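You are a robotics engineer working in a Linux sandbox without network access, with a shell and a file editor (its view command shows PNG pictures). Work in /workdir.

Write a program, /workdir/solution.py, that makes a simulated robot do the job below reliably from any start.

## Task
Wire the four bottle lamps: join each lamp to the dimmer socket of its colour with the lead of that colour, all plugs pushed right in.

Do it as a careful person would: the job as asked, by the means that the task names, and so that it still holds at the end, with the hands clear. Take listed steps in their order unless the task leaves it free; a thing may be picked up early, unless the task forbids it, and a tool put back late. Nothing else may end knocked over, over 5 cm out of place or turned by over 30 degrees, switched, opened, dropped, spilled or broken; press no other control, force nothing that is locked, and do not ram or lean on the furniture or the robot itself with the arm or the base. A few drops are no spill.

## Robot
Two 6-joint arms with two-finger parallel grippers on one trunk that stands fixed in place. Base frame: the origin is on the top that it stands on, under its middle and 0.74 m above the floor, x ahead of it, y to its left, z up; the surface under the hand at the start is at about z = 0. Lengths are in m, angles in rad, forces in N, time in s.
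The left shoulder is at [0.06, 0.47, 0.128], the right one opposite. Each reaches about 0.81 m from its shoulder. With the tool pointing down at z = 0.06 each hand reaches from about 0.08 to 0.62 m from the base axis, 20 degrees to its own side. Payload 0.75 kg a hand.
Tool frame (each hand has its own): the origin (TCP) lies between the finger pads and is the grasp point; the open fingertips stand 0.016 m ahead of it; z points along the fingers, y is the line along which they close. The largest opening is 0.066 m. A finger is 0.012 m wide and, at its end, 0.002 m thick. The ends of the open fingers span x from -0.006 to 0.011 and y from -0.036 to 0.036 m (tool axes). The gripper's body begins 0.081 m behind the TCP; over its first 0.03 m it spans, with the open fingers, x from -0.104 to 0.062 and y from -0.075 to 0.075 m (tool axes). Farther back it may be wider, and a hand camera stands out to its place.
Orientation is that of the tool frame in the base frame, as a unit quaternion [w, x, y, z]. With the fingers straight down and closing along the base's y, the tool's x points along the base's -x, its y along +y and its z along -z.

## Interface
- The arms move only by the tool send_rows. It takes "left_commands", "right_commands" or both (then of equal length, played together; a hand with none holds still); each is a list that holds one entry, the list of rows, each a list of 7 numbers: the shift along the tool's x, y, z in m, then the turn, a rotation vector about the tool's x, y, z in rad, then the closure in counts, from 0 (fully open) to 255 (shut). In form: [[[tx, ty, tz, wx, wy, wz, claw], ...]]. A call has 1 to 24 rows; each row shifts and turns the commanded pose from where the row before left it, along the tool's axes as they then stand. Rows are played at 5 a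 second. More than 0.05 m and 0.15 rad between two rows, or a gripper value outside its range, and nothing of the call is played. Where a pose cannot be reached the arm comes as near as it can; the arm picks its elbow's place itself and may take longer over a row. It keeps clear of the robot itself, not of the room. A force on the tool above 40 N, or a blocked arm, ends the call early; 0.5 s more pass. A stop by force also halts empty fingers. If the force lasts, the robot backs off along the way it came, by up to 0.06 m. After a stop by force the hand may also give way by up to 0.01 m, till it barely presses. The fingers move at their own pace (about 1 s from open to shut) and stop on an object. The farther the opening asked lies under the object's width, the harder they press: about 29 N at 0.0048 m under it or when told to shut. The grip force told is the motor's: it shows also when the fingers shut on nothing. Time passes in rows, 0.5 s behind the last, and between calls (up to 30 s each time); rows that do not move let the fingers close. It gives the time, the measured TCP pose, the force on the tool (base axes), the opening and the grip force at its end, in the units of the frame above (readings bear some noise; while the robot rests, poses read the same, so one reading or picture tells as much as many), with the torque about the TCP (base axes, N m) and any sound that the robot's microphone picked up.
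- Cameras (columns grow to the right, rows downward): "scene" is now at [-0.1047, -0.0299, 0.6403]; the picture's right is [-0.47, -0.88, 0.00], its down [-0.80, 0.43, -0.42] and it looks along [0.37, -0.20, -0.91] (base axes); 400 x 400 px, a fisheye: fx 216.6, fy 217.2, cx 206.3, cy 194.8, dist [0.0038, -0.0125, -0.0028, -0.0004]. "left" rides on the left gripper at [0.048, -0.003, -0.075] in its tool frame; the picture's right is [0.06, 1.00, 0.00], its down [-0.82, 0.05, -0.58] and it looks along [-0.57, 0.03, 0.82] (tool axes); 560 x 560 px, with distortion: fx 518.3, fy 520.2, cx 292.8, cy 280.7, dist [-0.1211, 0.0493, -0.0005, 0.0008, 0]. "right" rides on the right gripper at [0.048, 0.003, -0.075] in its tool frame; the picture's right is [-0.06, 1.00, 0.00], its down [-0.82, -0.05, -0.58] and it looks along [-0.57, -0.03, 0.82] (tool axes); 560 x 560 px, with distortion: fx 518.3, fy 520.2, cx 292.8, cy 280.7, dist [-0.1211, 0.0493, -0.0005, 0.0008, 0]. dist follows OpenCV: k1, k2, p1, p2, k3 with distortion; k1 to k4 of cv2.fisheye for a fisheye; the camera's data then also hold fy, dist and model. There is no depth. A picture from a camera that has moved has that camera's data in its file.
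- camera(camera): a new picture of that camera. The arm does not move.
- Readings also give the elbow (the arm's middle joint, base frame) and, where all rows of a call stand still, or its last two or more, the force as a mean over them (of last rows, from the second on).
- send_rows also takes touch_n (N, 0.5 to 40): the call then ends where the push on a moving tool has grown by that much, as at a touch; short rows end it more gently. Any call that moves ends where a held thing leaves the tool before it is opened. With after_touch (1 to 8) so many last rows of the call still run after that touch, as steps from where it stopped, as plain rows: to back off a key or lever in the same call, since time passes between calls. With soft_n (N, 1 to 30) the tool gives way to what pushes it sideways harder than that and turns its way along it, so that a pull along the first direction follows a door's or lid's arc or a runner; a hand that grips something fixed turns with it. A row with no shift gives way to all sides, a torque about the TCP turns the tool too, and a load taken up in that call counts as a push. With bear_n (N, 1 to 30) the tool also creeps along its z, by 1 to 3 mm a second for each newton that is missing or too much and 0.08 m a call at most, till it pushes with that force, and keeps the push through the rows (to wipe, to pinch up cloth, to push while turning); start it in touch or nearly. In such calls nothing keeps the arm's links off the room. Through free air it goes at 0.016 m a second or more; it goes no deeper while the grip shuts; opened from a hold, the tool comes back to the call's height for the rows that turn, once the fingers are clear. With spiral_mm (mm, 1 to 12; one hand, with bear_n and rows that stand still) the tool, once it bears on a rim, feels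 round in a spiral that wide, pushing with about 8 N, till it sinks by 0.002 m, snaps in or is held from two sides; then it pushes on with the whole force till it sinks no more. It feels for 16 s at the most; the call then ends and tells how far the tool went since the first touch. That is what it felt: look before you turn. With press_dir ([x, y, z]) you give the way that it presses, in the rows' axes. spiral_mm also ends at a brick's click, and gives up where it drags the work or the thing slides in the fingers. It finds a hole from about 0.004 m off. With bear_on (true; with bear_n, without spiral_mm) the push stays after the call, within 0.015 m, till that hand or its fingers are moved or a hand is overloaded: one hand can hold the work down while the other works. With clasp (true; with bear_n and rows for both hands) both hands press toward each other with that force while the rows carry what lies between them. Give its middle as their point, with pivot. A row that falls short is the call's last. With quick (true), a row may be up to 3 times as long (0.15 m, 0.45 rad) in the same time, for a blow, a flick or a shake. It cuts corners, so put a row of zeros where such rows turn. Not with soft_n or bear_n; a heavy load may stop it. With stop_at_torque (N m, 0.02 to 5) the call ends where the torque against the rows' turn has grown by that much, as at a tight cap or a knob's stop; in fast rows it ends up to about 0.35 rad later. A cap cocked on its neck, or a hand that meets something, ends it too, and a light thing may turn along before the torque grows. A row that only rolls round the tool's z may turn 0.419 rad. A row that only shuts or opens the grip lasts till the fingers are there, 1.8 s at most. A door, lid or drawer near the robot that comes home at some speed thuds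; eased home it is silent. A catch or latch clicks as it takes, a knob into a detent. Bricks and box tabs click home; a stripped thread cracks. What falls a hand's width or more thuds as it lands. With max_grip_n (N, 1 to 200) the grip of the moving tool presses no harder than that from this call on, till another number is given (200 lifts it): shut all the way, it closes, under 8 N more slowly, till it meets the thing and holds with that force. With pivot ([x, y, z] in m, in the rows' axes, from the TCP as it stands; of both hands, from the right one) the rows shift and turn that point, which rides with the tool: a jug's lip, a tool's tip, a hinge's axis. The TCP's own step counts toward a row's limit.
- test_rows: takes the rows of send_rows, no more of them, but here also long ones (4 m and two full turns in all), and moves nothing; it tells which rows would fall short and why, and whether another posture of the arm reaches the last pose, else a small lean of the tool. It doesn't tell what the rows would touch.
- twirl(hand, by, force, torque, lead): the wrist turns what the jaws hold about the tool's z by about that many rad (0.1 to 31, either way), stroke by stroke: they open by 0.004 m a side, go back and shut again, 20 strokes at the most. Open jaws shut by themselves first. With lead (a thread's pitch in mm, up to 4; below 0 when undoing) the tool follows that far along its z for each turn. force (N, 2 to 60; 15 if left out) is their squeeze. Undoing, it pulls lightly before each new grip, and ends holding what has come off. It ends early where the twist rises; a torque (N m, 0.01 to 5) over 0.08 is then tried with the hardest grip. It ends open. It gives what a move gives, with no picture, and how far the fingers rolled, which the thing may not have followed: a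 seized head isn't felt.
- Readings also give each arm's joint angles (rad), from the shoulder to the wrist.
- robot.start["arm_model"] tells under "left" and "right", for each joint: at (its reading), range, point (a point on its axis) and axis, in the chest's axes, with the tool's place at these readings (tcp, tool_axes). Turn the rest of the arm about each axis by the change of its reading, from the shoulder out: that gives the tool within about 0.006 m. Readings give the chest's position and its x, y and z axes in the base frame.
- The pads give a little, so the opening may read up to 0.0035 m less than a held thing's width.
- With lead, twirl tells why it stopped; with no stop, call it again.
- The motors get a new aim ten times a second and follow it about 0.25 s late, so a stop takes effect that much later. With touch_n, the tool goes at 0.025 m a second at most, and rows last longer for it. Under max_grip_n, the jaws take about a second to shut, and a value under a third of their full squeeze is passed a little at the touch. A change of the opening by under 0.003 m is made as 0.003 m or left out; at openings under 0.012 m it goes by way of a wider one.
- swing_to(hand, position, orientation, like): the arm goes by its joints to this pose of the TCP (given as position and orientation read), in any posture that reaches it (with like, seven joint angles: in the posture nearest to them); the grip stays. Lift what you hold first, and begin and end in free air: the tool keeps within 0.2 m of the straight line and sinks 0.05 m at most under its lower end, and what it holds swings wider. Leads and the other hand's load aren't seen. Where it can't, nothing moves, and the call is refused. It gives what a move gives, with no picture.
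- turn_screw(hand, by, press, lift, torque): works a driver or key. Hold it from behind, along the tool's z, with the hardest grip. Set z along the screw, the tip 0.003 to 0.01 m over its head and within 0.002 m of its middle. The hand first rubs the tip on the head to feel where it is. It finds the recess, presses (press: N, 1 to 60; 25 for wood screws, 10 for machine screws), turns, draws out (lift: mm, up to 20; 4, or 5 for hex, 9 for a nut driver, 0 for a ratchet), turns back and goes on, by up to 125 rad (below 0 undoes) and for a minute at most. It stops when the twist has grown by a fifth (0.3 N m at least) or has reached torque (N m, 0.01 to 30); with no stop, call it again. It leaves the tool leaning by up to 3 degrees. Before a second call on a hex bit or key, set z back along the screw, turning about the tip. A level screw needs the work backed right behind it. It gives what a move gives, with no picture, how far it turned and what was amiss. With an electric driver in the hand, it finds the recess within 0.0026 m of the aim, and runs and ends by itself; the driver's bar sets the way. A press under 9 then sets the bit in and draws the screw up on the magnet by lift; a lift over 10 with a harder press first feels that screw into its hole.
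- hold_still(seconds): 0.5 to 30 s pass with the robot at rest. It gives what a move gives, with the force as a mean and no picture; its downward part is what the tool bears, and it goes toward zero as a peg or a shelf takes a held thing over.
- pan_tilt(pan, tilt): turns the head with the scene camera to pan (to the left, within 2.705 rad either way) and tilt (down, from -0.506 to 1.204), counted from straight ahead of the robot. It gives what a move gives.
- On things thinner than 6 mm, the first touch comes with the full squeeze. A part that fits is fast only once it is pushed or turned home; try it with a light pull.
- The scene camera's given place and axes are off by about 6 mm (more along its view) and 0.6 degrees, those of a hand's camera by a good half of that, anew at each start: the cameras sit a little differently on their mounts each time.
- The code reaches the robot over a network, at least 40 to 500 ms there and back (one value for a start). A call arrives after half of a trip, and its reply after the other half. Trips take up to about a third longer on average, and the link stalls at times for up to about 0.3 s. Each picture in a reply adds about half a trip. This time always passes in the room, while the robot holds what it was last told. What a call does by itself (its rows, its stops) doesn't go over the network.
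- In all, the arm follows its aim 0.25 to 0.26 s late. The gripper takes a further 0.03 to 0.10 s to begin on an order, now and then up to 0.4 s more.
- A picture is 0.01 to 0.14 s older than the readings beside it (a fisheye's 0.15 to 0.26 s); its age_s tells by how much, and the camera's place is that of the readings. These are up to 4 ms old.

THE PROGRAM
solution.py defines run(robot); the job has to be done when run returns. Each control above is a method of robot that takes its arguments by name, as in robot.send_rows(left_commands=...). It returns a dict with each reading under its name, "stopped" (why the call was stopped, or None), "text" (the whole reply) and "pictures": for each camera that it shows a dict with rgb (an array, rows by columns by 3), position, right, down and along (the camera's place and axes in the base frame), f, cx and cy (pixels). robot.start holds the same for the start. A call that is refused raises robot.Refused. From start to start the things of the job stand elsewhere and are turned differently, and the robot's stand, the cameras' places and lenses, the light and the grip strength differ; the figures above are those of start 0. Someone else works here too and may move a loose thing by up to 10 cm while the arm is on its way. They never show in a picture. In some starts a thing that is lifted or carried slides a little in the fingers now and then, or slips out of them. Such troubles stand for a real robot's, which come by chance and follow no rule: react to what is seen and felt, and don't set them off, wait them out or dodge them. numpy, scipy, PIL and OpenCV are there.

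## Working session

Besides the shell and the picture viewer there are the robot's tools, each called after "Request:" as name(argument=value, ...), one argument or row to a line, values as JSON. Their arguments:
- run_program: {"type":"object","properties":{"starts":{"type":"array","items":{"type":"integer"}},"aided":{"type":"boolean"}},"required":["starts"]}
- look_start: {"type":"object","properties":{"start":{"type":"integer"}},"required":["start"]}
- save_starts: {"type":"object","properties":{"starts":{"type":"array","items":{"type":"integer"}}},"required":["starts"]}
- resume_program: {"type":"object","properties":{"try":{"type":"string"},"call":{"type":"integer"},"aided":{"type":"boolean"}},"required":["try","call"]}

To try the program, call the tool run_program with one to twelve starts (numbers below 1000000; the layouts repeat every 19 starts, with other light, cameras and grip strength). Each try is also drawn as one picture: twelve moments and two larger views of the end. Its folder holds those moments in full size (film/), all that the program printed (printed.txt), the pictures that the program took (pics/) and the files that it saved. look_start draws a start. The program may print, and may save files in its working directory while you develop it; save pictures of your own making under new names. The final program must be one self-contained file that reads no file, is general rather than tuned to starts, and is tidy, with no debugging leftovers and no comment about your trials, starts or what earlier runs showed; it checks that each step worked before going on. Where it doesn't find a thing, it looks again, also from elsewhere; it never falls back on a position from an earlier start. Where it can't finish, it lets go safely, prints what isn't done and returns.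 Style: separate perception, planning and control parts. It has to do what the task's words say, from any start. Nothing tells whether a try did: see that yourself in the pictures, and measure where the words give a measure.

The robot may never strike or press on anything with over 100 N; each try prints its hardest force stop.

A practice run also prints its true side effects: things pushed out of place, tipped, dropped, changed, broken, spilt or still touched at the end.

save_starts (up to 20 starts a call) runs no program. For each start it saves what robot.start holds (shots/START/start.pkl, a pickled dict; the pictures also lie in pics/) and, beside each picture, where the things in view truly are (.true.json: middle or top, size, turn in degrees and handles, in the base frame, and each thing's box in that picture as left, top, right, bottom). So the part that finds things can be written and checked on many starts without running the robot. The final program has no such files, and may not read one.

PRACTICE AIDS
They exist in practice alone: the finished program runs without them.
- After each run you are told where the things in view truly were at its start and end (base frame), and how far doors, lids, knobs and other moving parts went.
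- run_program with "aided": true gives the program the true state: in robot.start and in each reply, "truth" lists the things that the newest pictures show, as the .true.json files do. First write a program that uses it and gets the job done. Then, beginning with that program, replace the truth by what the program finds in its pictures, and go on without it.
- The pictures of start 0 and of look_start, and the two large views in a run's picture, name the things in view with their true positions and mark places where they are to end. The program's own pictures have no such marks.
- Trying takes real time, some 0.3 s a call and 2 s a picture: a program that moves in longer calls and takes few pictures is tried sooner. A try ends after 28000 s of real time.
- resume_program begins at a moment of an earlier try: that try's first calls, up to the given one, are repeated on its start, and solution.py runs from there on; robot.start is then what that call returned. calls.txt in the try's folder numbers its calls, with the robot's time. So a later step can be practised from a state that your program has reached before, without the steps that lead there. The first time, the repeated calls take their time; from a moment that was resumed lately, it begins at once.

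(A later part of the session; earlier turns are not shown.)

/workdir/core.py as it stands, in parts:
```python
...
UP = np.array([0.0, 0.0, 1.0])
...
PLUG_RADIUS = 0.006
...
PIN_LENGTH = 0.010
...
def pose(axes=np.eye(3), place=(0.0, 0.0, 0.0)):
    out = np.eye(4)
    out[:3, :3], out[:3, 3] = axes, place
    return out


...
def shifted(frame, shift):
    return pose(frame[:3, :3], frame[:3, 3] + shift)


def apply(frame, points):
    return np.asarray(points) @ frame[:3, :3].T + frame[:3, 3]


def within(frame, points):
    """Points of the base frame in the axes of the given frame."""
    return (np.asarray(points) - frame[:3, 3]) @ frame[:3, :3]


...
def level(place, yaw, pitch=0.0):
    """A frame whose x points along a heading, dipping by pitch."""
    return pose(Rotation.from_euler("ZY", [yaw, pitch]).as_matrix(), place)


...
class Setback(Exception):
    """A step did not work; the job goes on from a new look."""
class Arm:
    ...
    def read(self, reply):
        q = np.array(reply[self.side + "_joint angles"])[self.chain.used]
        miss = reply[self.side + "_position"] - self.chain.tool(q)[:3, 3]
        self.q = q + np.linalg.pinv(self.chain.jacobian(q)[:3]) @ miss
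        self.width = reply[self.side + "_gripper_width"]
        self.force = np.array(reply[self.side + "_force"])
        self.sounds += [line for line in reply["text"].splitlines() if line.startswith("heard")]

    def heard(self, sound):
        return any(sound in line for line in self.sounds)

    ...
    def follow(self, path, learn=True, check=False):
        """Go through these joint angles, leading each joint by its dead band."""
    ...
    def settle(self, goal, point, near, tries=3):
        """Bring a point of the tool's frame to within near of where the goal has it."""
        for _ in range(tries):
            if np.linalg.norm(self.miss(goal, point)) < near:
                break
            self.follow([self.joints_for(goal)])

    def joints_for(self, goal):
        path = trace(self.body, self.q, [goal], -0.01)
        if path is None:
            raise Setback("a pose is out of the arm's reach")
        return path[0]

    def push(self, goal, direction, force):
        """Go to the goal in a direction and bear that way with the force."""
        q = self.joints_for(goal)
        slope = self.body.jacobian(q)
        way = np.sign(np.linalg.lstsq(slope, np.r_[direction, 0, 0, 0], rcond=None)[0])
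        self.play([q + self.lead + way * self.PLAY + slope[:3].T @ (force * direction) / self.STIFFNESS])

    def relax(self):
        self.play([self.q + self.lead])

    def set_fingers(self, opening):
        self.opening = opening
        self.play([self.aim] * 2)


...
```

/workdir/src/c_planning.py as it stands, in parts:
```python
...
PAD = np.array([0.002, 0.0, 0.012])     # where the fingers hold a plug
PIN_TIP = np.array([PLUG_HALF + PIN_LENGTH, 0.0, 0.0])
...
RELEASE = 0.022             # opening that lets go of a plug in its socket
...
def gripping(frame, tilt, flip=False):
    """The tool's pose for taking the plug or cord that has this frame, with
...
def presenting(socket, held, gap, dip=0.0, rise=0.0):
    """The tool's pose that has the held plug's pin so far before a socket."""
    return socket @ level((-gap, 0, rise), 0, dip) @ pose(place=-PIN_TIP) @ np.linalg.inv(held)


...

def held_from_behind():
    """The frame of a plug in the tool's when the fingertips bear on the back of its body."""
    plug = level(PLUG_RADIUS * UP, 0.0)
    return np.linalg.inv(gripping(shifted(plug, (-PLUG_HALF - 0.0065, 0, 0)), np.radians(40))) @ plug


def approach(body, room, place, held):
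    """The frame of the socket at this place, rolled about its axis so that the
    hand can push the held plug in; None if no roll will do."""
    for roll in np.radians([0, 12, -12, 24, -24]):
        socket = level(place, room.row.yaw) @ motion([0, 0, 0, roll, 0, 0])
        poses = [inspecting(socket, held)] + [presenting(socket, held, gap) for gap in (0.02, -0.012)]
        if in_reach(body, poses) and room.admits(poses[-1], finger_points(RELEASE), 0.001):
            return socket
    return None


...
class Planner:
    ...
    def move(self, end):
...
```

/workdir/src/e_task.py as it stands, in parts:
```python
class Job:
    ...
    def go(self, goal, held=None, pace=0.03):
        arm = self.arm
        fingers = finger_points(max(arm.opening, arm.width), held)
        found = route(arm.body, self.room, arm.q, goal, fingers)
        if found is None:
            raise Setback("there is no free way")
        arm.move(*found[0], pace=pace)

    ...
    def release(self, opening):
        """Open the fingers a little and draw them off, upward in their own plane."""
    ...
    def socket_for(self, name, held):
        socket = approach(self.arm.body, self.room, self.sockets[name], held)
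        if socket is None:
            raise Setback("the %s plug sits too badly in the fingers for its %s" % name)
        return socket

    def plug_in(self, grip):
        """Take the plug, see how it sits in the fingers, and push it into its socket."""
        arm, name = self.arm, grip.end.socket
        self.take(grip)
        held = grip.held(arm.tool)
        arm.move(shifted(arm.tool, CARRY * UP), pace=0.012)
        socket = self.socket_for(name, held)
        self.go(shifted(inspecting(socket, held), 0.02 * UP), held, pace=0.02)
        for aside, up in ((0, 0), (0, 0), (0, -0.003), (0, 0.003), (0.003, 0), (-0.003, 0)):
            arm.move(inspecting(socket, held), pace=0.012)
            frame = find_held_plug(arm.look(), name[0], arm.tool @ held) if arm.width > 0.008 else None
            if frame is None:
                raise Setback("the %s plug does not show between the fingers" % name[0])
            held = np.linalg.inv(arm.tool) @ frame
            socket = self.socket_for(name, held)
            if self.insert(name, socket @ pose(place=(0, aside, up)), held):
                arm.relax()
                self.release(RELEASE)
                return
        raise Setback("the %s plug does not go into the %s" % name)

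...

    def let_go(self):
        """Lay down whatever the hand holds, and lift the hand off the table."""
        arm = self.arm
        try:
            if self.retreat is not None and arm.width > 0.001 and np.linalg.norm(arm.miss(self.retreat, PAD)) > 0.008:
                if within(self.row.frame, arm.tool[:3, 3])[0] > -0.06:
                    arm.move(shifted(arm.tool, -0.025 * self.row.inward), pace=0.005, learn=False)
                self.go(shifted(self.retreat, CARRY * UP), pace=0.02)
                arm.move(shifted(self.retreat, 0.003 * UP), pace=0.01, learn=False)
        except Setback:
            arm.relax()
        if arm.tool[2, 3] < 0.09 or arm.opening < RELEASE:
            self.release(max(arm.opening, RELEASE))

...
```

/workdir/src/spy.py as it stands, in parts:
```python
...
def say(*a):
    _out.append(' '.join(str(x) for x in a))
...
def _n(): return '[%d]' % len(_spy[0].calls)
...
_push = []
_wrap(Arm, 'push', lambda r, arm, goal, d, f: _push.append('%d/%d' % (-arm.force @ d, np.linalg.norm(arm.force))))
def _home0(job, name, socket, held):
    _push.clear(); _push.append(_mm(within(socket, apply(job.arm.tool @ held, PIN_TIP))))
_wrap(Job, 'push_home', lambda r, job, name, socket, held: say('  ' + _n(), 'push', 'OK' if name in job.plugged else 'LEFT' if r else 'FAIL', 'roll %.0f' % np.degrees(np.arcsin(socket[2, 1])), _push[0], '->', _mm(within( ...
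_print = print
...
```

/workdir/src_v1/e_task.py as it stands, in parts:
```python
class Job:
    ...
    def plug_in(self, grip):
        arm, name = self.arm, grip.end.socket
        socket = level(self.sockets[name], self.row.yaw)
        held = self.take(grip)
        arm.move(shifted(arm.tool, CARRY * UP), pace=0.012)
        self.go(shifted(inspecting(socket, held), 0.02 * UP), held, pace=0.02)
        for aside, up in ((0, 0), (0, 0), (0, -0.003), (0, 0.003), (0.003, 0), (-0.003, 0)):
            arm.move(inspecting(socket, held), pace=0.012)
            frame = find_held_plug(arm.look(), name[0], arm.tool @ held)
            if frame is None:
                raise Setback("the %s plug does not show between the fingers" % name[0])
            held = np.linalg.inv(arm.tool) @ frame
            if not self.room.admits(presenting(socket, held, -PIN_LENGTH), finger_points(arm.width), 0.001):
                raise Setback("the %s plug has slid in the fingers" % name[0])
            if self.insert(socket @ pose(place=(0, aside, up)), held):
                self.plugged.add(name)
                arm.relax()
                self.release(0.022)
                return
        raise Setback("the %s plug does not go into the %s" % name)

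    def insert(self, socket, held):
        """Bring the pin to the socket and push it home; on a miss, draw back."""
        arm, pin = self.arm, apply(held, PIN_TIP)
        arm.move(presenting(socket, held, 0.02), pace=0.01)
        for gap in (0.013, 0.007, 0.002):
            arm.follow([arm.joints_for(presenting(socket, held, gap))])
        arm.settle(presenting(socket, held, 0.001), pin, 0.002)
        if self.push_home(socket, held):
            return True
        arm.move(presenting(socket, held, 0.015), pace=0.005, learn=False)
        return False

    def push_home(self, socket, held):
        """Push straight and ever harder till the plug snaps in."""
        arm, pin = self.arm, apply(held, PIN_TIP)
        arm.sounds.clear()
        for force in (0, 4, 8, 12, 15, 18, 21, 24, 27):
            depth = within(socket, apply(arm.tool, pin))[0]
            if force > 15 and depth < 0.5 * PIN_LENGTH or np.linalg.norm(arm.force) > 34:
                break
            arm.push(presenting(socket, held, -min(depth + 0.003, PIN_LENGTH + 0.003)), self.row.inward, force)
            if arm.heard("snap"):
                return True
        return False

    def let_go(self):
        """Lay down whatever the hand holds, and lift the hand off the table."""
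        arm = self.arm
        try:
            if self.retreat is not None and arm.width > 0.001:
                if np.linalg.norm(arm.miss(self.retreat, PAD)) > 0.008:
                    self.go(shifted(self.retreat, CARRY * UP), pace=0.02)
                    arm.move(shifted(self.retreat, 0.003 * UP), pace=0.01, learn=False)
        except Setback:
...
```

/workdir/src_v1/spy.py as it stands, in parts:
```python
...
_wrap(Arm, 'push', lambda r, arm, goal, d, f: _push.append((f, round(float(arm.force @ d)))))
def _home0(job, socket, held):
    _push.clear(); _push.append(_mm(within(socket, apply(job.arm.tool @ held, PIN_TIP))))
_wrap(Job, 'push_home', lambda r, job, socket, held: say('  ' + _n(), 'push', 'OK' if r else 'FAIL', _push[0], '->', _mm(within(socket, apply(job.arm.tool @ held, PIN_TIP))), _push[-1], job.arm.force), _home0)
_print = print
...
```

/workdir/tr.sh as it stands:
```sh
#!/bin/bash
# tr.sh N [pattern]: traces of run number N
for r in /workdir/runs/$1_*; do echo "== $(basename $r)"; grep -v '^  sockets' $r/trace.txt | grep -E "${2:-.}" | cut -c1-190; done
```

```bash
cd /workdir && ./tr.sh 011
```

```text
== 011_start2
[29] cal [-0.    0.01  0.01 -3.55 -0.21  0.36] [-2.6  3.5 -4.1] [-0.02 -0.09  0.  ]
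[47] sockets 0  []
[47] ends pd(331,-62,-19) pl(363,28,-19) yd(326,-286,-12) yl(345,-192,-12) gl(399,-543,13) gd(376,-449,14) bl(337,-324,-5) bd(345,-228,-5)
  STEP pink lamp plug run 0.00 open 26 tilt 40 flip 0 cost 0.00 turn 0 [-2.  0.] [362.9  27.8]
  [51] refind [-0.7  0.4  0.7] dip 1
  [58] took w 10.3 f 29 miss [-0.7 -0.1 -0.3]
  [63] held [ 2.6  0.1 -0.8] [-1.8 -0.2]
  [70] push FAIL roll 0 [-0.9  0.2  0.9] -> [4.9 0.8 0.2] 7/16 10/17 15/24
  [73] held [-0.1 -0.   0.1] [ 0.2 -0.1]
  [81] push FAIL roll 0 [-1.2  0.1  0.8] -> [4.6 0.5 0.3] 5/13 8/13 13/20
  [84] held [-0.1 -0.  -0. ] [ 0. -0.]
  [92] push FAIL roll 0 [-1.2 -0.2  0.9] -> [ 2.   2.5 -1.2] 4/13 11/17 12/19
  [95] held [ 0.5  0.  -0.3] [-0.4  0. ]
  [103] push FAIL roll 0 [-0.6  0.2  1.6] -> [ 3.7  0.1 -1.2] 4/10 6/11 8/11
  [106] held [-0.5  0.   0.1] [1.4 0.3]
  [113] push FAIL roll 0 [-1.1  1.2  1. ] -> [ 2.1  2.9 -1. ] 4/12 12/19 11/16
  [116] held [-0.1 -0.   0. ] [ 0.1 -0.1]
  [123] push FAIL roll 0 [-1.5  0.4  1.6] -> [ 2.2  1.2 -0.2] 5/12 9/14 9/14
[124] setback: the pink plug does not go into the lamp
[150] sockets 0  []
[150] ends pd(345,-78,-14) pl(362,24,-19) yd(325,-286,-12) yl(345,-192,-12) gl(399,-542,13) gd(377,-450,13) bl(337,-324,-4) bd(345,-228,-5)
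  STEP yellow lamp plug run 0.00 open 26 tilt 40 flip 0 cost 0.00 turn 0 [-2.  0.] [ 344.9 -191.6]
  [154] refind [-0.7 -0.3  0.8] dip 1
  [158] took w 10.3 f 29 miss [ 0.3  0.  -0.2]
  [164] held [ 2.   0.1 -0.7] [-1.2 -0.2]
  [172] push FAIL roll 0 [-1.8  1.2  0.3] -> [ 5.   0.4 -1.3] 4/9 10/15 12/18
  [176] held [ 0.3  0.  -0.6] [-9.6  0.1]
  [185] push FAIL roll 24 [-0.7 -1.3 -0.2] -> [ 5.7  0.4 -2.3] 5/8 15/21 14/18
  [189] held [-0.4  0.  -0.2] [-9.7  0.3]
[189] setback: the yellow plug sits too badly in the fingers for its lamp
[214] sockets 0  []
[214] ends pd(345,-79,-14) pl(362,24,-19) yd(327,-281,-24) yl(347,-192,-19) gl(399,-542,14) gd(376,-449,14) bl(337,-324,-5) bd(345,-228,-5)
  STEP pink dimmer plug run 0.00 open 26 tilt 40 flip 0 cost 0.00 turn 0 [-2.  0.] [345.1 -79.3]
  [218] refind [-0.8  0.4  0.4] dip 1
  [223] took w 10.3 f 29 miss [-0.8 -0.  -0.2]
  [229] held [ 2.1  0.1 -0.6] [-1.4 -0.4]
  [236] push FAIL roll 0 [-1.   1.1  0.5] -> [3.7 0.4 0.2] 4/8 8/9 9/10
  [239] held [ 1.4  0.  -0.6] [-1.7  0.1]
  [246] push LEFT roll 0 [-1.2 -1.  -0.5] -> [7.3 0.8 0.2] 6/8 9/11 13/16
[268] sockets 0 p:6.2 [('pink', 'dimmer')]
  PRESS ('pink', 'dimmer') 6.2
  [278] push FAIL roll 0 [ 0.7  1.1 -0.4] -> [ 1.2  2.5 -2.1] 10/13 13/14 16/18 21/22 22/23
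[279] setback: the pink plug will not go right into the dimmer
[305] sockets 0  []
[305] ends pd(360,-203,-15) pl(362,13,41) yd(327,-280,-23) yl(349,-185,-16) gl(398,-543,13) gd(376,-450,13) bl(337,-323,-5) bd(345,-228,-5)
  STEP yellow dimmer plug run 0.00 open 26 tilt 40 flip 0 cost 0.00 turn 0 [-2.  0.] [ 326.8 -280.4]
  [309] refind [-1.3 -0.5  0.6] dip 1
  [312] took w 10.8 f 29 miss [-1.  -0.9 -0.3]
  [318] held [ 2.6  0.1 -0.9] [-1.2 -0.2]
  [325] push FAIL roll 0 [-1.3 -0.   0.4] -> [4.9 0.6 0.1] 6/8 9/13 14/19
  [328] held [ 0.8  0.  -0.4] [-1.  0.]
  [335] push FAIL roll 0 [-1.5  0.7  1.1] -> [5.5 0.5 0.1] 5/7 6/9 9/12
  [339] held [-0.5  0.   0.3] [0.6 0. ]
  [346] push FAIL roll 0 [-2.3  0.2  0.2] -> [3.3 1.  1.2] 4/8 8/11 13/16
  [349] held [ 0.2 -0.  -0.1] [-0.3  0.1]
  [356] push FAIL roll 0 [-2.1 -0.4  0.5] -> [ 4.7  0.8 -2.2] 5/8 9/12 9/12
  [359] held [-0.3 -0.   0. ] [ 1.9 -0.3]
  [366] push FAIL roll 0 [-2.3  0.2 -0.1] -> [ 3.  -0.3 -0.6] 4/8 9/12 15/19
  [369] held [ 0.3  0.  -0.1] [-0.1  0.1]
  [376] push FAIL roll 0 [-1.5  0.7 -0.2] -> [ 5.7  3.6 -0.1] 5/8 9/12 13/16
[378] setback: the yellow plug does not go into the dimmer
[405] sockets 0  []
[405] ends pd(360,-202,-23) pl(362,12,37) yd(326,-281,-27) yl(361,-171,-28) gl(399,-542,13) gd(375,-449,14) bl(337,-323,-5) bd(345,-228,-5)
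  STEP pink lamp plug run 0.00 open 26 tilt 40 flip 0 cost 0.00 turn 0 [-2.  0.] [361.6  12.4]
  [409] refind [0.1 0.6 1.3] dip 1
  [413] took w 10.3 f 29 miss [ 0.6 -0.7  0.2]
  [419] held [ 1.5  0.1 -1. ] [-1. -0.]
  [426] push FAIL roll 0 [-1.9 -0.3  0.5] -> [ 2.1  1.1 -0.4] 5/13 10/20 12/22
  [429] held [ 0.7 -0.  -0.4] [-1.7 -0.5]
  [437] push FAIL roll 0 [-1.8 -1.3 -0.6] -> [4.7 0.8 0.7] 6/14 8/13 10/19
  [440] held [-0.1  0.  -0. ] [ 0.8 -0. ]
  [447] push FAIL roll 0 [-2.3 -0.3  1.5] -> [4.9 0.7 2.3] 5/13 7/13 11/18
  [451] held [ 0.3  0.  -0. ] [-2.2 -0.1]
  [459] push FAIL roll 0 [-0.1 -0.5  0.4] -> [ 3.2  1.6 -0.4] 5/13 8/12 12/19
  [462] held [-0.4 -0.   0.1] [1.7 0.3]
  [470] push FAIL roll 0 [-1.1  0.8 -0.3] -> [ 3.  -1.6 -0.4] 5/12 14/25 13/23
  [473] held [ 0.2 -0.  -0.1] [-1.2 -0.4]
  [481] push FAIL roll 0 [-0.5  0.9  1.4] -> [4.6 3.2 0.3] 5/11 9/14 10/15
[482] setback: the pink plug does not go into the lamp
[508] sockets 0  []
[508] ends pd(359,-194,-32) pl(362,11,24) yd(326,-281,-28) yl(361,-171,-28) gl(399,-543,14) gd(377,-450,13) bl(337,-323,-5) bd(345,-228,-5)
  STEP blue lamp plug run 0.00 open 26 tilt 40 flip 0 cost 0.00 turn 0 [-2.  0.] [ 337.2 -323.4]
  [512] refind [-1.5 -0.1  0.7] dip 1
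  [517] took w 10.3 f 29 miss [ 1.2 -1.2 -0.1]
  [522] held [ 1.6  0.1 -0.6] [-1.1  0.1]
  [529] push FAIL roll 0 [-2.  -1.5 -0.4] -> [ 5.   0.9 -2.3] 6/7 13/14 19/19
  [533] held [ 0.4  0.  -0.2] [-8. -0.]
  [541] push FAIL roll -24 [-1.8 -0.4  0.1] -> [6.6 1.  1. ] 5/6 9/10 16/18
  [545] held [ 0.1 -0.1 -0.1] [1.6 0.1]
  [552] push FAIL roll -24 [-2.1  0.2  1.2] -> [6.1 1.  2. ] 5/7 10/11 13/14
  [556] held [ 0.3 -0.  -0.3] [-4.5 -0.3]
  [563] push FAIL roll -24 [-2.5 -0.4  0.9] -> [ 5.5  0.8 -1.7] 7/8 9/10 12/14
  [567] held [ 0.1 -0.  -0.4] [ 2. -0.]
  [574] push FAIL roll -24 [-1.8 -0.8  0.4] -> [ 2.7  2.9 -0.7] 7/8 20/22 23/25
  [577] held [-0. -0.  0.] [-0.4 -0.1]
  [584] push FAIL roll -24 [-1.3 -0.6 -0.4] -> [ 2.6  0.3 -0.5] 6/8 16/18 17/18
[585] setback: the blue plug does not go into the lamp
[612] sockets 0  []
[612] ends pd(360,-194,-32) pl(362,11,24) yd(326,-281,-27) yl(361,-171,-27) gl(398,-543,13) gd(376,-450,14) bl(338,-325,0) bd(351,-221,12)
  STEP green lamp plug run 0.00 open 26 tilt 40 flip 0 cost 0.00 turn 0 [-2.  0.] [ 398.4 -542.6]
  [616] refind [-0.9  0.2  0.5] dip 1
  [619] took w 10.3 f 29 miss [0.9 0.5 0.3]
  [625] held [ 0.6  0.1 -1.3] [-0.9 -0.7]
  [632] push FAIL roll -12 [-1.7  0.   0.4] -> [ 3.8  1.4 -1.2] 9/9 9/9 15/15
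  [635] held [ 0.7  0.  -0.4] [-4.5 -0.4]
  [643] push FAIL roll 24 [-1.4  0.7 -0. ] -> [ 6.9 -0.   0.6] 6/6 10/10 16/16
  [647] held [ 1.6 -0.9 -2.8] [-9.3  3.8]
  [654] push LEFT roll 24 [-1.8  0.2  1.3] -> [ 4.8 -0.3 -1.9] 6/6 19/21 25/26
[675] sockets 0  []
[675] ends pd(360,-194,-32) pl(362,11,25) yd(326,-281,-27) yl(362,-171,-27) gl(374,-440,-42) gd(400,-432,8) bl(339,-325,0) bd(351,-221,12)
  STEP yellow lamp plug run 0.00 open 22 tilt 40 flip 0 cost 0.00 turn 0 [-2.  2.] [ 361.6 -171.5]
  [679] refind [-0.9 -0.5  0.8] dip 1
  [686] took w 10.3 f 29 miss [-0.6 -1.  -0.1]
  [692] held [ 1.9  0.  -0.7] [-0.4 -0.3]
  [699] push FAIL roll 0 [-1.  -0.   0.1] -> [4.3 0.6 0.2] 4/9 10/13 13/20
  [702] held [ 0.3  0.  -0.1] [-0.3  0.1]
  [709] push FAIL roll 0 [-1.9  1.3 -0.5] -> [4.6 0.5 0.2] 4/8 9/13 12/18
  [712] held [-0.  0.  0.] [-0.1  0. ]
  [719] push FAIL roll 0 [-2.9 -0.   0.2] -> [ 2.2 -0.1 -0.1] 4/8 12/16 12/17
  [722] held [-0.  0.  0.] [-0.2  0.1]
  [729] push FAIL roll 0 [-2.2  0.4  0.8] -> [ 6.1  0.3 -2. ] 4/8 10/15 14/20
  [733] held [ 1.2  0.1 -0.8] [-5.7  0.9]
  [741] push FAIL roll 24 [-2.4  0.2 -0.2] -> [ 2.5  2.6 -0.5] 4/8 14/17 13/17
  [744] held [ 0.2 -0.1 -0. ] [-0.2 -0.6]
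  [751] push FAIL roll 24 [-2.4  0.2 -0.1] -> [ 5.7  3.4 -0.1] 5/8 9/12 14/18
[753] setback: the yellow plug does not go into the lamp
[767] not done: the pink plug is not in its lamp socket
[767] not done: the pink plug is not in its dimmer socket
[767] not done: the yellow plug is not in its lamp socket
[767] not done: the yellow plug is not in its dimmer socket
[767] not done: the green plug is not in its lamp socket
[767] not done: the green plug is not in its dimmer socket
[767] not done: the blue plug is not in its lamp socket
[767] not done: the blue plug is not in its dimmer socket
cpu 53 s; sounds []
```

```bash
cd /workdir && python3 - <<'EOF'
p='src/c_planning.py'; s=open(p).read()
a=s.index('def held_from_behind'); b=s.index('def approach(body')
s=s[:a]+s[b:]
open(p,'w').write(s)
p='src/e_task.py'; s=open(p).read()
s=s.replace("((0, 0), (0, 0), (0, -0.003), (0, 0.003), (0.003, 0), (-0.003, 0))","((0, 0), (0, 0), (0, -0.002), (0, 0.002), (0.002, 0), (-0.002, 0))")
a=s.index('            if self.insert(name, socket @'); b=s.index('    def let_go(self):')
s=s[:a]+'''            if self.insert(socket @ pose(place=(0, aside, up)), held):
                self.plugged.add(name)
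                arm.relax()
                self.release(RELEASE)
                return
        raise Setback("the %s plug does not go into the %s" % name)

    def insert(self, socket, held):
        """Bring the pin to the socket and push it home; failing that, draw back."""
        arm, pin = self.arm, apply(held, PIN_TIP)
        arm.move(presenting(socket, held, 0.02), pace=0.01)
        for gap in (0.013, 0.007, 0.002):
            arm.follow([arm.joints_for(presenting(socket, held, gap))])
        arm.settle(presenting(socket, held, 0.001), pin, 0.002)
        if self.push_home(socket, held):
            return True
        arm.relax()
        arm.move(presenting(socket, held, 0.015), pace=0.005, learn=False)
        return False

    def push_home(self, socket, held):
        """Push straight and ever harder till the plug snaps in.  Gives up where
        the pin stands on the socket's face or the plug slides in the fingers."""
        arm, pin = self.arm, apply(held, PIN_TIP)
        arm.sounds.clear()
        for force in self.PUSHES:
            depth = within(socket, apply(arm.tool, pin))[0]
            missed = force > 15 and depth < 0.45 * PIN_LENGTH
            if missed or depth > PIN_LENGTH + 0.005 or np.linalg.norm(arm.force) > 35:
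                break
            arm.push(presenting(socket, held, -min(depth + 0.003, PIN_LENGTH + 0.003)), self.row.inward, force)
            if arm.heard("snap"):
                return True
        return False

    def press(self, name, out):
        """Push home a plug that stands so far out of its socket.  One that will
        not go is drawn out and laid down, to be put in anew."""
        arm, lying = self.arm, level(PLUG_RADIUS * UP, 0.0)
        held = np.linalg.inv(gripping(shifted(lying, (-0.004, 0, 0)), np.radians(40))) @ lying
        socket = self.socket_for(name, held)
        tool = presenting(socket, held, out - PIN_LENGTH)
        arm.opening = RELEASE
        self.go(shifted(tool, 0.035 * socket[:3, 2]))
        arm.move(tool, pace=0.006)
        arm.settle(tool, PAD, 0.002)
        arm.set_fingers(0.0)
        if not 0.008 < arm.width < 0.0135:
            raise Setback("the %s plug is not in the %s" % name)
        if self.push_home(socket, held) or out < 0.002:
            self.plugged.add(name)
        arm.relax()
        if name not in self.plugged:
            self.retreat = gripping(level((socket[:3, 3] - 0.09 * self.row.inward) * [1, 1, 0], self.row.yaw), 0.3)
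            raise Setback("the %s plug will not go right into the %s" % name)
        self.release(RELEASE)

'''+s[b:]
open(p,'w').write(s)
p='src/spy.py'; s=open(p).read()
s=s.replace("def _home0(job, name, socket, held):","def _home0(job, socket, held):")
s=s.replace("lambda r, job, name, socket, held: say('  ' + _n(), 'push', 'OK' if name in job.plugged else 'LEFT' if r else 'FAIL'","lambda r, job, socket, held: say('  ' + _n(), 'push', 'OK' if r else 'FAIL'")
s=s.replace("'%d/%d' % (-arm.force @ d, np.linalg.norm(arm.force))","'%d' % (-arm.force @ d)")
open(p,'w').write(s)
EOF
python3 build.py dev spy
```

```text
(no output)
```

Request:
run_program(
  starts=[2,3,8,10],
  aided=true,
)

```text
start 2: the program ran to its end; ended at 450 s after 435 calls; force stops 0; side effects: none; picture: runs/012_start2/film.png
truly, at the start (base frame, m): pink lead middle [0.239, 0.023, 0.003]; yellow lead middle [0.228, -0.211, 0.004]; yellow plug middle [0.338, -0.183, 0.006], turned -101.0 degrees; yellow plug middle [0.321, -0.277, 0.006], turned -101.0 degrees; blue lead middle [0.233, -0.261, 0.003]; blue plug middle [0.339, -0.219, 0.006], turned -94.0 degrees; blue plug middle [0.333, -0.315, 0.006], turned -94.0 degrees; green lead middle [0.286, -0.512, 0.003]; green plug middle [0.374, -0.44, 0.006], turned -75.0 degrees; green plug middle [0.398, -0.533, 0.006], turned -75.0 degrees; sorter base middle [0.315, 0.39, 0.051], turned -90.0 degrees; coin sorter leaflet middle [0.584, 0.39, 0.133], turned -90.0 degrees; green coin tube middle [0.208, 0.498, 0.035], turned 90.0 degrees; purple coin tube middle [0.208, 0.444, 0.035], turned 90.0 degrees; pink coin tube middle [0.208, 0.39, 0.035], turned 90.0 degrees; tube holder middle [0.208, 0.39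, 0.007], turned -90.0 degrees
truly, at the end (base frame, m): pink lead middle [0.315, -0.088, 0.02]; pink plug middle [0.407, -0.192, 0.032], turned -90.0 degrees; yellow lead middle [0.305, -0.115, 0.015]; yellow plug middle [0.407, -0.075, 0.031], turned -91.0 degrees; yellow plug middle [0.407, -0.156, 0.032], turned -90.0 degrees; blue lead middle [0.305, -0.307, 0.016]; blue plug middle [0.407, -0.264, 0.032], turned -90.0 degrees; blue plug middle [0.406, -0.345, 0.032], turned -89.0 degrees; green lead middle [0.316, -0.332, 0.02]; green plug middle [0.407, -0.228, 0.032], turned -91.0 degrees; sorter base middle [0.315, 0.39, 0.051], turned -90.0 degrees; coin sorter leaflet middle [0.584, 0.39, 0.133], turned -90.0 degrees; green coin tube middle [0.208, 0.498, 0.035], turned 90.0 degrees; purple coin tube middle [0.208, 0.444, 0.035], turned 90.0 degrees; pink coin tube middle [0.208, 0.39, 0.035], turned 90.0 degrees; tube holder middle [0.208, 0.39, 0.007], turned -90.0 degrees
All four lamps are wired to the dimmer.

start 3: the program ran to its end; ended at 522 s after 462 calls; force stops 0; side effects: none; picture: runs/012_start3/film.png
truly, at the start (base frame, m): pink lead middle [0.185, -0.024, 0.003]; yellow lead middle [0.198, -0.143, 0.004]; yellow plug middle [0.311, -0.128, 0.006], turned -107.0 degrees; yellow plug middle [0.283, -0.219, 0.006], turned -108.0 degrees; blue lead middle [0.27, -0.198, 0.003]; blue plug middle [0.376, -0.158, 0.006], turned -94.0 degrees; blue plug middle [0.369, -0.254, 0.006], turned -94.0 degrees; green lead middle [0.316, -0.359, 0.003]; green plug middle [0.428, -0.34, 0.006], turned -105.0 degrees; green plug middle [0.403, -0.432, 0.006], turned -105.0 degrees; sorter base middle [0.315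, 0.44, 0.051], turned -90.0 degrees; coin sorter leaflet middle [0.584, 0.44, 0.133], turned -90.0 degrees; pink coin tube middle [0.208, 0.44, 0.035], turned 90.0 degrees; purple coin tube middle [0.208, 0.494, 0.035], turned 90.0 degrees; green coin tube middle [0.208, 0.548, 0.035], turned 90.0 degrees; blue coin tube middle [0.208, 0.386, 0.035], turned 90.0 degrees
truly, at the end (base frame, m): pink lead middle [0.316, -0.04, 0.016]; pink plug middle [0.407, -0.142, 0.032], turned -90.0 degrees; yellow lead middle [0.305, -0.066, 0.016]; yellow plug middle [0.407, -0.025, 0.032], turned -90.0 degrees; yellow plug middle [0.407, -0.106, 0.032], turned -91.0 degrees; blue lead middle [0.305, -0.252, 0.014]; blue plug middle [0.407, -0.214, 0.032], turned -91.0 degrees; blue plug middle [0.406, -0.295, 0.031], turned -90.0 degrees; green lead middle [0.314, -0.28, 0.02]; green plug middle [0.407, -0.178, 0.032], turned -90.0 degrees; sorter base middle [0.315, 0.44, 0.051], turned -90.0 degrees; coin sorter leaflet middle [0.584, 0.44, 0.133], turned -90.0 degrees; pink coin tube middle [0.208, 0.44, 0.035], turned 90.0 degrees; purple coin tube middle [0.208, 0.494, 0.035], turned 90.0 degrees; green coin tube middle [0.208, 0.548, 0.035], turned 90.0 degrees; blue coin tube middle [0.208, 0.386, 0.035], turned 90.0 degrees
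setback: there is no free way
setback: there is no free way
All four lamps are wired to the dimmer.

start 8: the program ran to its end; ended at 1082 s after 717 calls; force stops 0; side effects: none; picture: runs/012_start8/film.png
truly, at the start (base frame, m): pink lead middle [0.287, 0.111, 0.003]; pink plug middle [0.401, 0.102, 0.006], turned -120.0 degrees; yellow lead middle [0.254, -0.207, 0.003]; yellow plug middle [0.361, -0.169, 0.006], turned -95.0 degrees; yellow plug middle [0.352, -0.264, 0.006], turned -95.0 degrees; blue lead middle [0.239, -0.249, 0.004]; blue plug middle [0.344, -0.205, 0.006], turned -92.0 degrees; blue plug middle [0.341, -0.301, 0.006], turned -92.0 degrees; green lead middle [0.273, -0.415, 0.003]; green plug middle [0.359, -0.341, 0.006], turned -74.0 degrees; green plug middle [0.385, -0.433, 0.006], turned -74.0 degrees; sorter base middle [0.315, 0.39, 0.051], turned -90.0 degrees; coin sorter leaflet middle [0.584, 0.39, 0.133], turned -90.0 degrees; green coin tube middle [0.208, 0.498, 0.035], turned 90.0 degrees; purple coin tube middle [0.208, 0.444, 0.035], turned 90.0 degrees; pink coin tube middle [0.208, 0.39, 0.035], turned 90.0 degrees
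truly, at the end (base frame, m): pink lead middle [0.315, -0.087, 0.017]; pink plug middle [0.406, -0.191, 0.031], turned -91.0 degrees; yellow lead middle [0.332, -0.151, 0.021]; yellow plug middle [0.407, -0.155, 0.031], turned 89.0 degrees; blue lead middle [0.321, -0.266, 0.015]; blue plug middle [0.406, -0.264, 0.032], turned -91.0 degrees; blue plug middle [0.407, -0.345, 0.032], turned -91.0 degrees; green lead middle [0.315, -0.331, 0.016]; green plug middle [0.407, -0.228, 0.032], turned -90.0 degrees; sorter base middle [0.315, 0.39, 0.051], turned -90.0 degrees; coin sorter leaflet middle [0.584, 0.39, 0.133], turned -90.0 degrees; green coin tube middle [0.208, 0.498, 0.035], turned 90.0 degrees; purple coin tube middle [0.208, 0.444, 0.035], turned 90.0 degrees; pink coin tube middle [0.208, 0.39, 0.035], turned 90.0 degrees; tube holder middle [0.208, 0.39, 0.007], turned -90.0 degrees; blue coin tube middle [0.208, 0.336, 0.035], turned 90.0 degrees
setback: there is no free way
setback: the yellow plug will not go right into the dimmer
setback: the yellow plug will not go right into the dimmer
All four lamps are wired to the dimmer.

start 10: the program ran to its end; ended at 595 s after 528 calls; force stops 1, the hardest at 40 N; side effects: none; picture: runs/012_start10/film.png
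truly, at the start (base frame, m): pink lead middle [0.21, 0.057, 0.003]; yellow lead middle [0.273, -0.136, 0.003]; blue lead middle [0.249, -0.283, 0.003]; blue plug middle [0.355, -0.324, 0.006], turned -87.0 degrees; green lead middle [0.141, -0.283, 0.003]; coin sorter leaflet middle [0.584, 0.39, 0.133], turned -90.0 degrees; sorter base middle [0.315, 0.39, 0.051], turned -90.0 degrees; green coin tube middle [0.208, 0.498, 0.035], turned 90.0 degrees; purple coin tube middle [0.208, 0.444, 0.035], turned 90.0 degrees; pink coin tube middle [0.208, 0.39, 0.035], turned 90.0 degrees; tube holder middle [0.208, 0.39, 0.007], turned -90.0 degrees; blue coin tube middle [0.208, 0.336, 0.035], turned 90.0 degrees; yellow coin tube middle [0.208, 0.282, 0.035], turned 90.0 degrees; bottle-top hopper middle [0.235, 0.175, 0.028], turned 90.0 degrees
truly, at the end (base frame, m): pink lead middle [0.316, -0.088, 0.016]; pink plug middle [0.407, -0.192, 0.032], turned -90.0 degrees; yellow lead middle [0.305, -0.116, 0.016]; yellow plug middle [0.407, -0.075, 0.032], turned -90.0 degrees; yellow plug middle [0.407, -0.156, 0.032], turned -90.0 degrees; blue lead middle [0.305, -0.306, 0.017]; blue plug middle [0.407, -0.264, 0.033], turned -90.0 degrees; blue plug middle [0.407, -0.345, 0.032], turned -90.0 degrees; green lead middle [0.33, -0.335, 0.028]; green plug middle [0.405, -0.228, 0.033], turned -89.0 degrees; coin sorter leaflet middle [0.584, 0.39, 0.133], turned -90.0 degrees; sorter base middle [0.315, 0.39, 0.051], turned -90.0 degrees; green coin tube middle [0.208, 0.498, 0.035], turned 90.0 degrees; purple coin tube middle [0.208, 0.444, 0.035], turned 90.0 degrees; pink coin tube middle [0.208, 0.39, 0.035], turned 90.0 degrees; tube holder middle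 [0.208, 0.39, 0.007], turned -90.0 degrees
setback: stopped in row 1 (right hand): the force on the tool passed its limit at 40 N (the readings are from after the stop); the commanded pose is now the measured one
setback: stopped in row 1 (right hand): the held thing left the tool; the commanded pose is now the measured one
setback: the pink plug will not go right into the dimmer
All four lamps are wired to the dimmer.
```

```bash
cd /workdir; ./tr.sh 012 'MOVE|setback|gave|FAIL|PRESS|None|NO STEP|cpu|not done|Error|push'
```

```text
== 012_start10
  [70] push OK roll 0 [-2.2 -0.9  0.7] -> [11.3  1.  -0.2] 4 9 12 18 14 22
  [113] push OK roll 0 [-0.9  0.5  1.2] -> [10.7  0.5 -0.5] 4 9 12 18 13
  [157] push OK roll 0 [-1.5  0.3 -0.7] -> [11.6  0.7 -0.4] 5 9 15 19 15
[187] setback: stopped in row 1 (right hand): the force on the tool passed its limit at 40 N (the readings are from after the stop); the commanded pose is now the measured one
  [229] push OK roll 0 [-2.   0.2 -1.2] -> [12.2  1.  -0.7] 6 11 14 29
[283] setback: stopped in row 1 (right hand): the held thing left the tool; the commanded pose is now the measured one
  PRESS ('pink', 'dimmer') 8.4
  [314] push FAIL roll 0 [1.2 0.2 0.6] -> [ 1.3  1.2 -2.6] 13 16 18 20 21
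[315] setback: the pink plug will not go right into the dimmer
  [369] push OK roll 0 [-1.9 -0.3 -0. ] -> [11.8  0.7 -0.5] 4 9 14 17 18 15
  [418] push OK roll 0 [-2.1  0.7  0.4] -> [10.4  0.7  0.1] 4 10 12 17 14
  [461] push OK roll -12 [-2.6  0.3 -0. ] -> [12.2  0.9 -0.4] 6 10 21 26
  [504] push OK roll 0 [-1.5  1.2 -1. ] -> [11.8  1.  -0.6] 7 11 19 17
cpu 57 s; sounds []
== 012_start2
  [74] push OK roll 0 [-1.7 -0.1  0.5] -> [11.2  0.8  0.5] 5 10 14 20 20 21
  [123] push OK roll 0 [-1.7  0.4  0.5] -> [11.1  0.9  0.1] 4 9 14 17 14
  [168] push OK roll 0 [-1.3  1.3 -0. ] -> [11.4  0.4  0.2] 5 9 11 18 20 17
  [213] push FAIL roll 0 [-1.5 -0.6 -0.2] -> [ 9.1  1.2 -2.9] 10 13 28 30 34
  [228] push OK roll -24 [-0.1 -0.8  0.1] -> [10.2  0.7  0.2] 8 11 17 15
  [275] push OK roll 0 [-1.9  0.   0. ] -> [11.5  0.8  0.2] 5 8 12 17 14 28
  [318] push OK roll -12 [-0.8  0.4 -0.7] -> [9.1 1.  0.4] 8 13 20 15
  [366] push OK roll 0 [-1.5 -0.1  0.5] -> [11.   0.7  0.3] 7 11 15 20 15
  [411] push OK roll 0 [-1.6  0.2  0.8] -> [11.6  0.3  0.3] 4 9 12 15 20 19
cpu 43 s; sounds []
== 012_start3
  [66] push OK roll 0 [-1.9 -0.7  0.2] -> [ 9.6  0.1 -0. ] 5 11 16 13
  [109] push OK roll 0 [-2.3  1.2  0.6] -> [11.6 -0.5 -0.1] 4 8 14 17 20
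  [152] push OK roll 0 [-1.3  0.9  0.2] -> [11.4 -0.3  0. ] 6 10 14 20 15
  [197] push OK roll 0 [-2.   0.4 -0.6] -> [11.   0.2  0.1] 5 9 15 20 20
  [241] push OK roll 0 [-1.5  1.1  0.1] -> [11.1 -0.1 -0.1] 5 11 16 19 20
  [289] push OK roll 0 [-1.4 -0.6  1.8] -> [11.  -0.4  0.1] 5 10 16 20 18
[310] setback: there is no free way
[326] setback: there is no free way
  STEP green dimmer MOVE run 0.06 open 18 tilt 42 flip 0 cost 0.06 turn 0 [0. 0.] [ 371.3 -327.4] -> [ 295.1 -324.4]
  [394] push OK roll 0 [-1.7  0.5  0.6] -> [11.8 -0.1 -0.2] 4 8 14 19 15
  [439] push OK roll -12 [-1.8 -0.6  0.4] -> [10.3 -0.  -0.2] 5 10 18 14
cpu 57 s; sounds []
== 012_start8
  [70] push OK roll 0 [-2.5 -0.  -0.1] -> [11.1 -0.2  0.4] 5 12 16 21 20
  [116] push OK roll 0 [-1.2  0.9  0.4] -> [10.   0.1  0. ] 5 8 11 20 14
  [167] push FAIL roll 24 [-1.   1.2  0.3] -> [13.4 -0.4 -0.4] 6 10 18 21 25 26 30 29 31
  [183] push OK roll 0 [-0.9  0.2  0.1] -> [13.   0.1  0. ] 6 12 14 20 18
[205] setback: there is no free way
  [246] push OK roll -12 [-1.9  0.2 -0.2] -> [11.1  0.2 -0.2] 7 12 23 29
  [291] push OK roll 0 [-1.4  0.9  0.5] -> [11.6  0.  -0.4] 6 11 15 20 19
  [337] push OK roll 0 [-2.5  0.6  0.6] -> [11.1  0.1  0.5] 6 12 17 16
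  [385] push OK roll 0 [-1.8  0.5  1.2] -> [12.1 -0.1 -0.6] 5 11 14 19 23 24
  [435] push FAIL roll 0 [-1.7  1.6  0.1] -> [ 2.   2.6 -1.1] 9 18 25 26 28
  [449] push FAIL roll 0 [-1.1  1.  -0.9] -> [3.2 1.4 0.5] 8 12 21 20 23
  [465] push FAIL roll 0 [-1.8  0.3 -0.8] -> [ 6.9  0.6 -0.2] 7 12 20 19 27 32 35
  [481] push OK roll 0 [-1.5  0.4 -0.2] -> [11.  -0.2 -1.5] 7 11 16 21 22 23 26
  PRESS ('yellow', 'dimmer') 8.4
  [514] push FAIL roll 0 [0.9 0.8 0.1] -> [ 2.2  0.8 -1.2] 9 14 15 17 18
[515] setback: the yellow plug will not go right into the dimmer
  [564] push OK roll 0 [-1.3  0.4 -0. ] -> [11.7 -0.2 -0.1] 7 10 17 19
  [610] push OK roll 0 [-0.9  0.7  0.3] -> [11.5 -0.2  0.1] 5 9 14 21 15
  PRESS ('yellow', 'dimmer') 8.6
  [643] push FAIL roll 0 [ 0.9  0.5 -0.7] -> [ 1.2  0.9 -1.9] 12 17 21 21 24
[644] setback: the yellow plug will not go right into the dimmer
  [693] push OK roll 0 [-2.3 -0.1  0.5] -> [ 9.4  0.4 -0.4] 6 10 15 20 15
cpu 79 s; sounds [(182, 'pop'), (517, 'pop'), (646, 'pop')]
```

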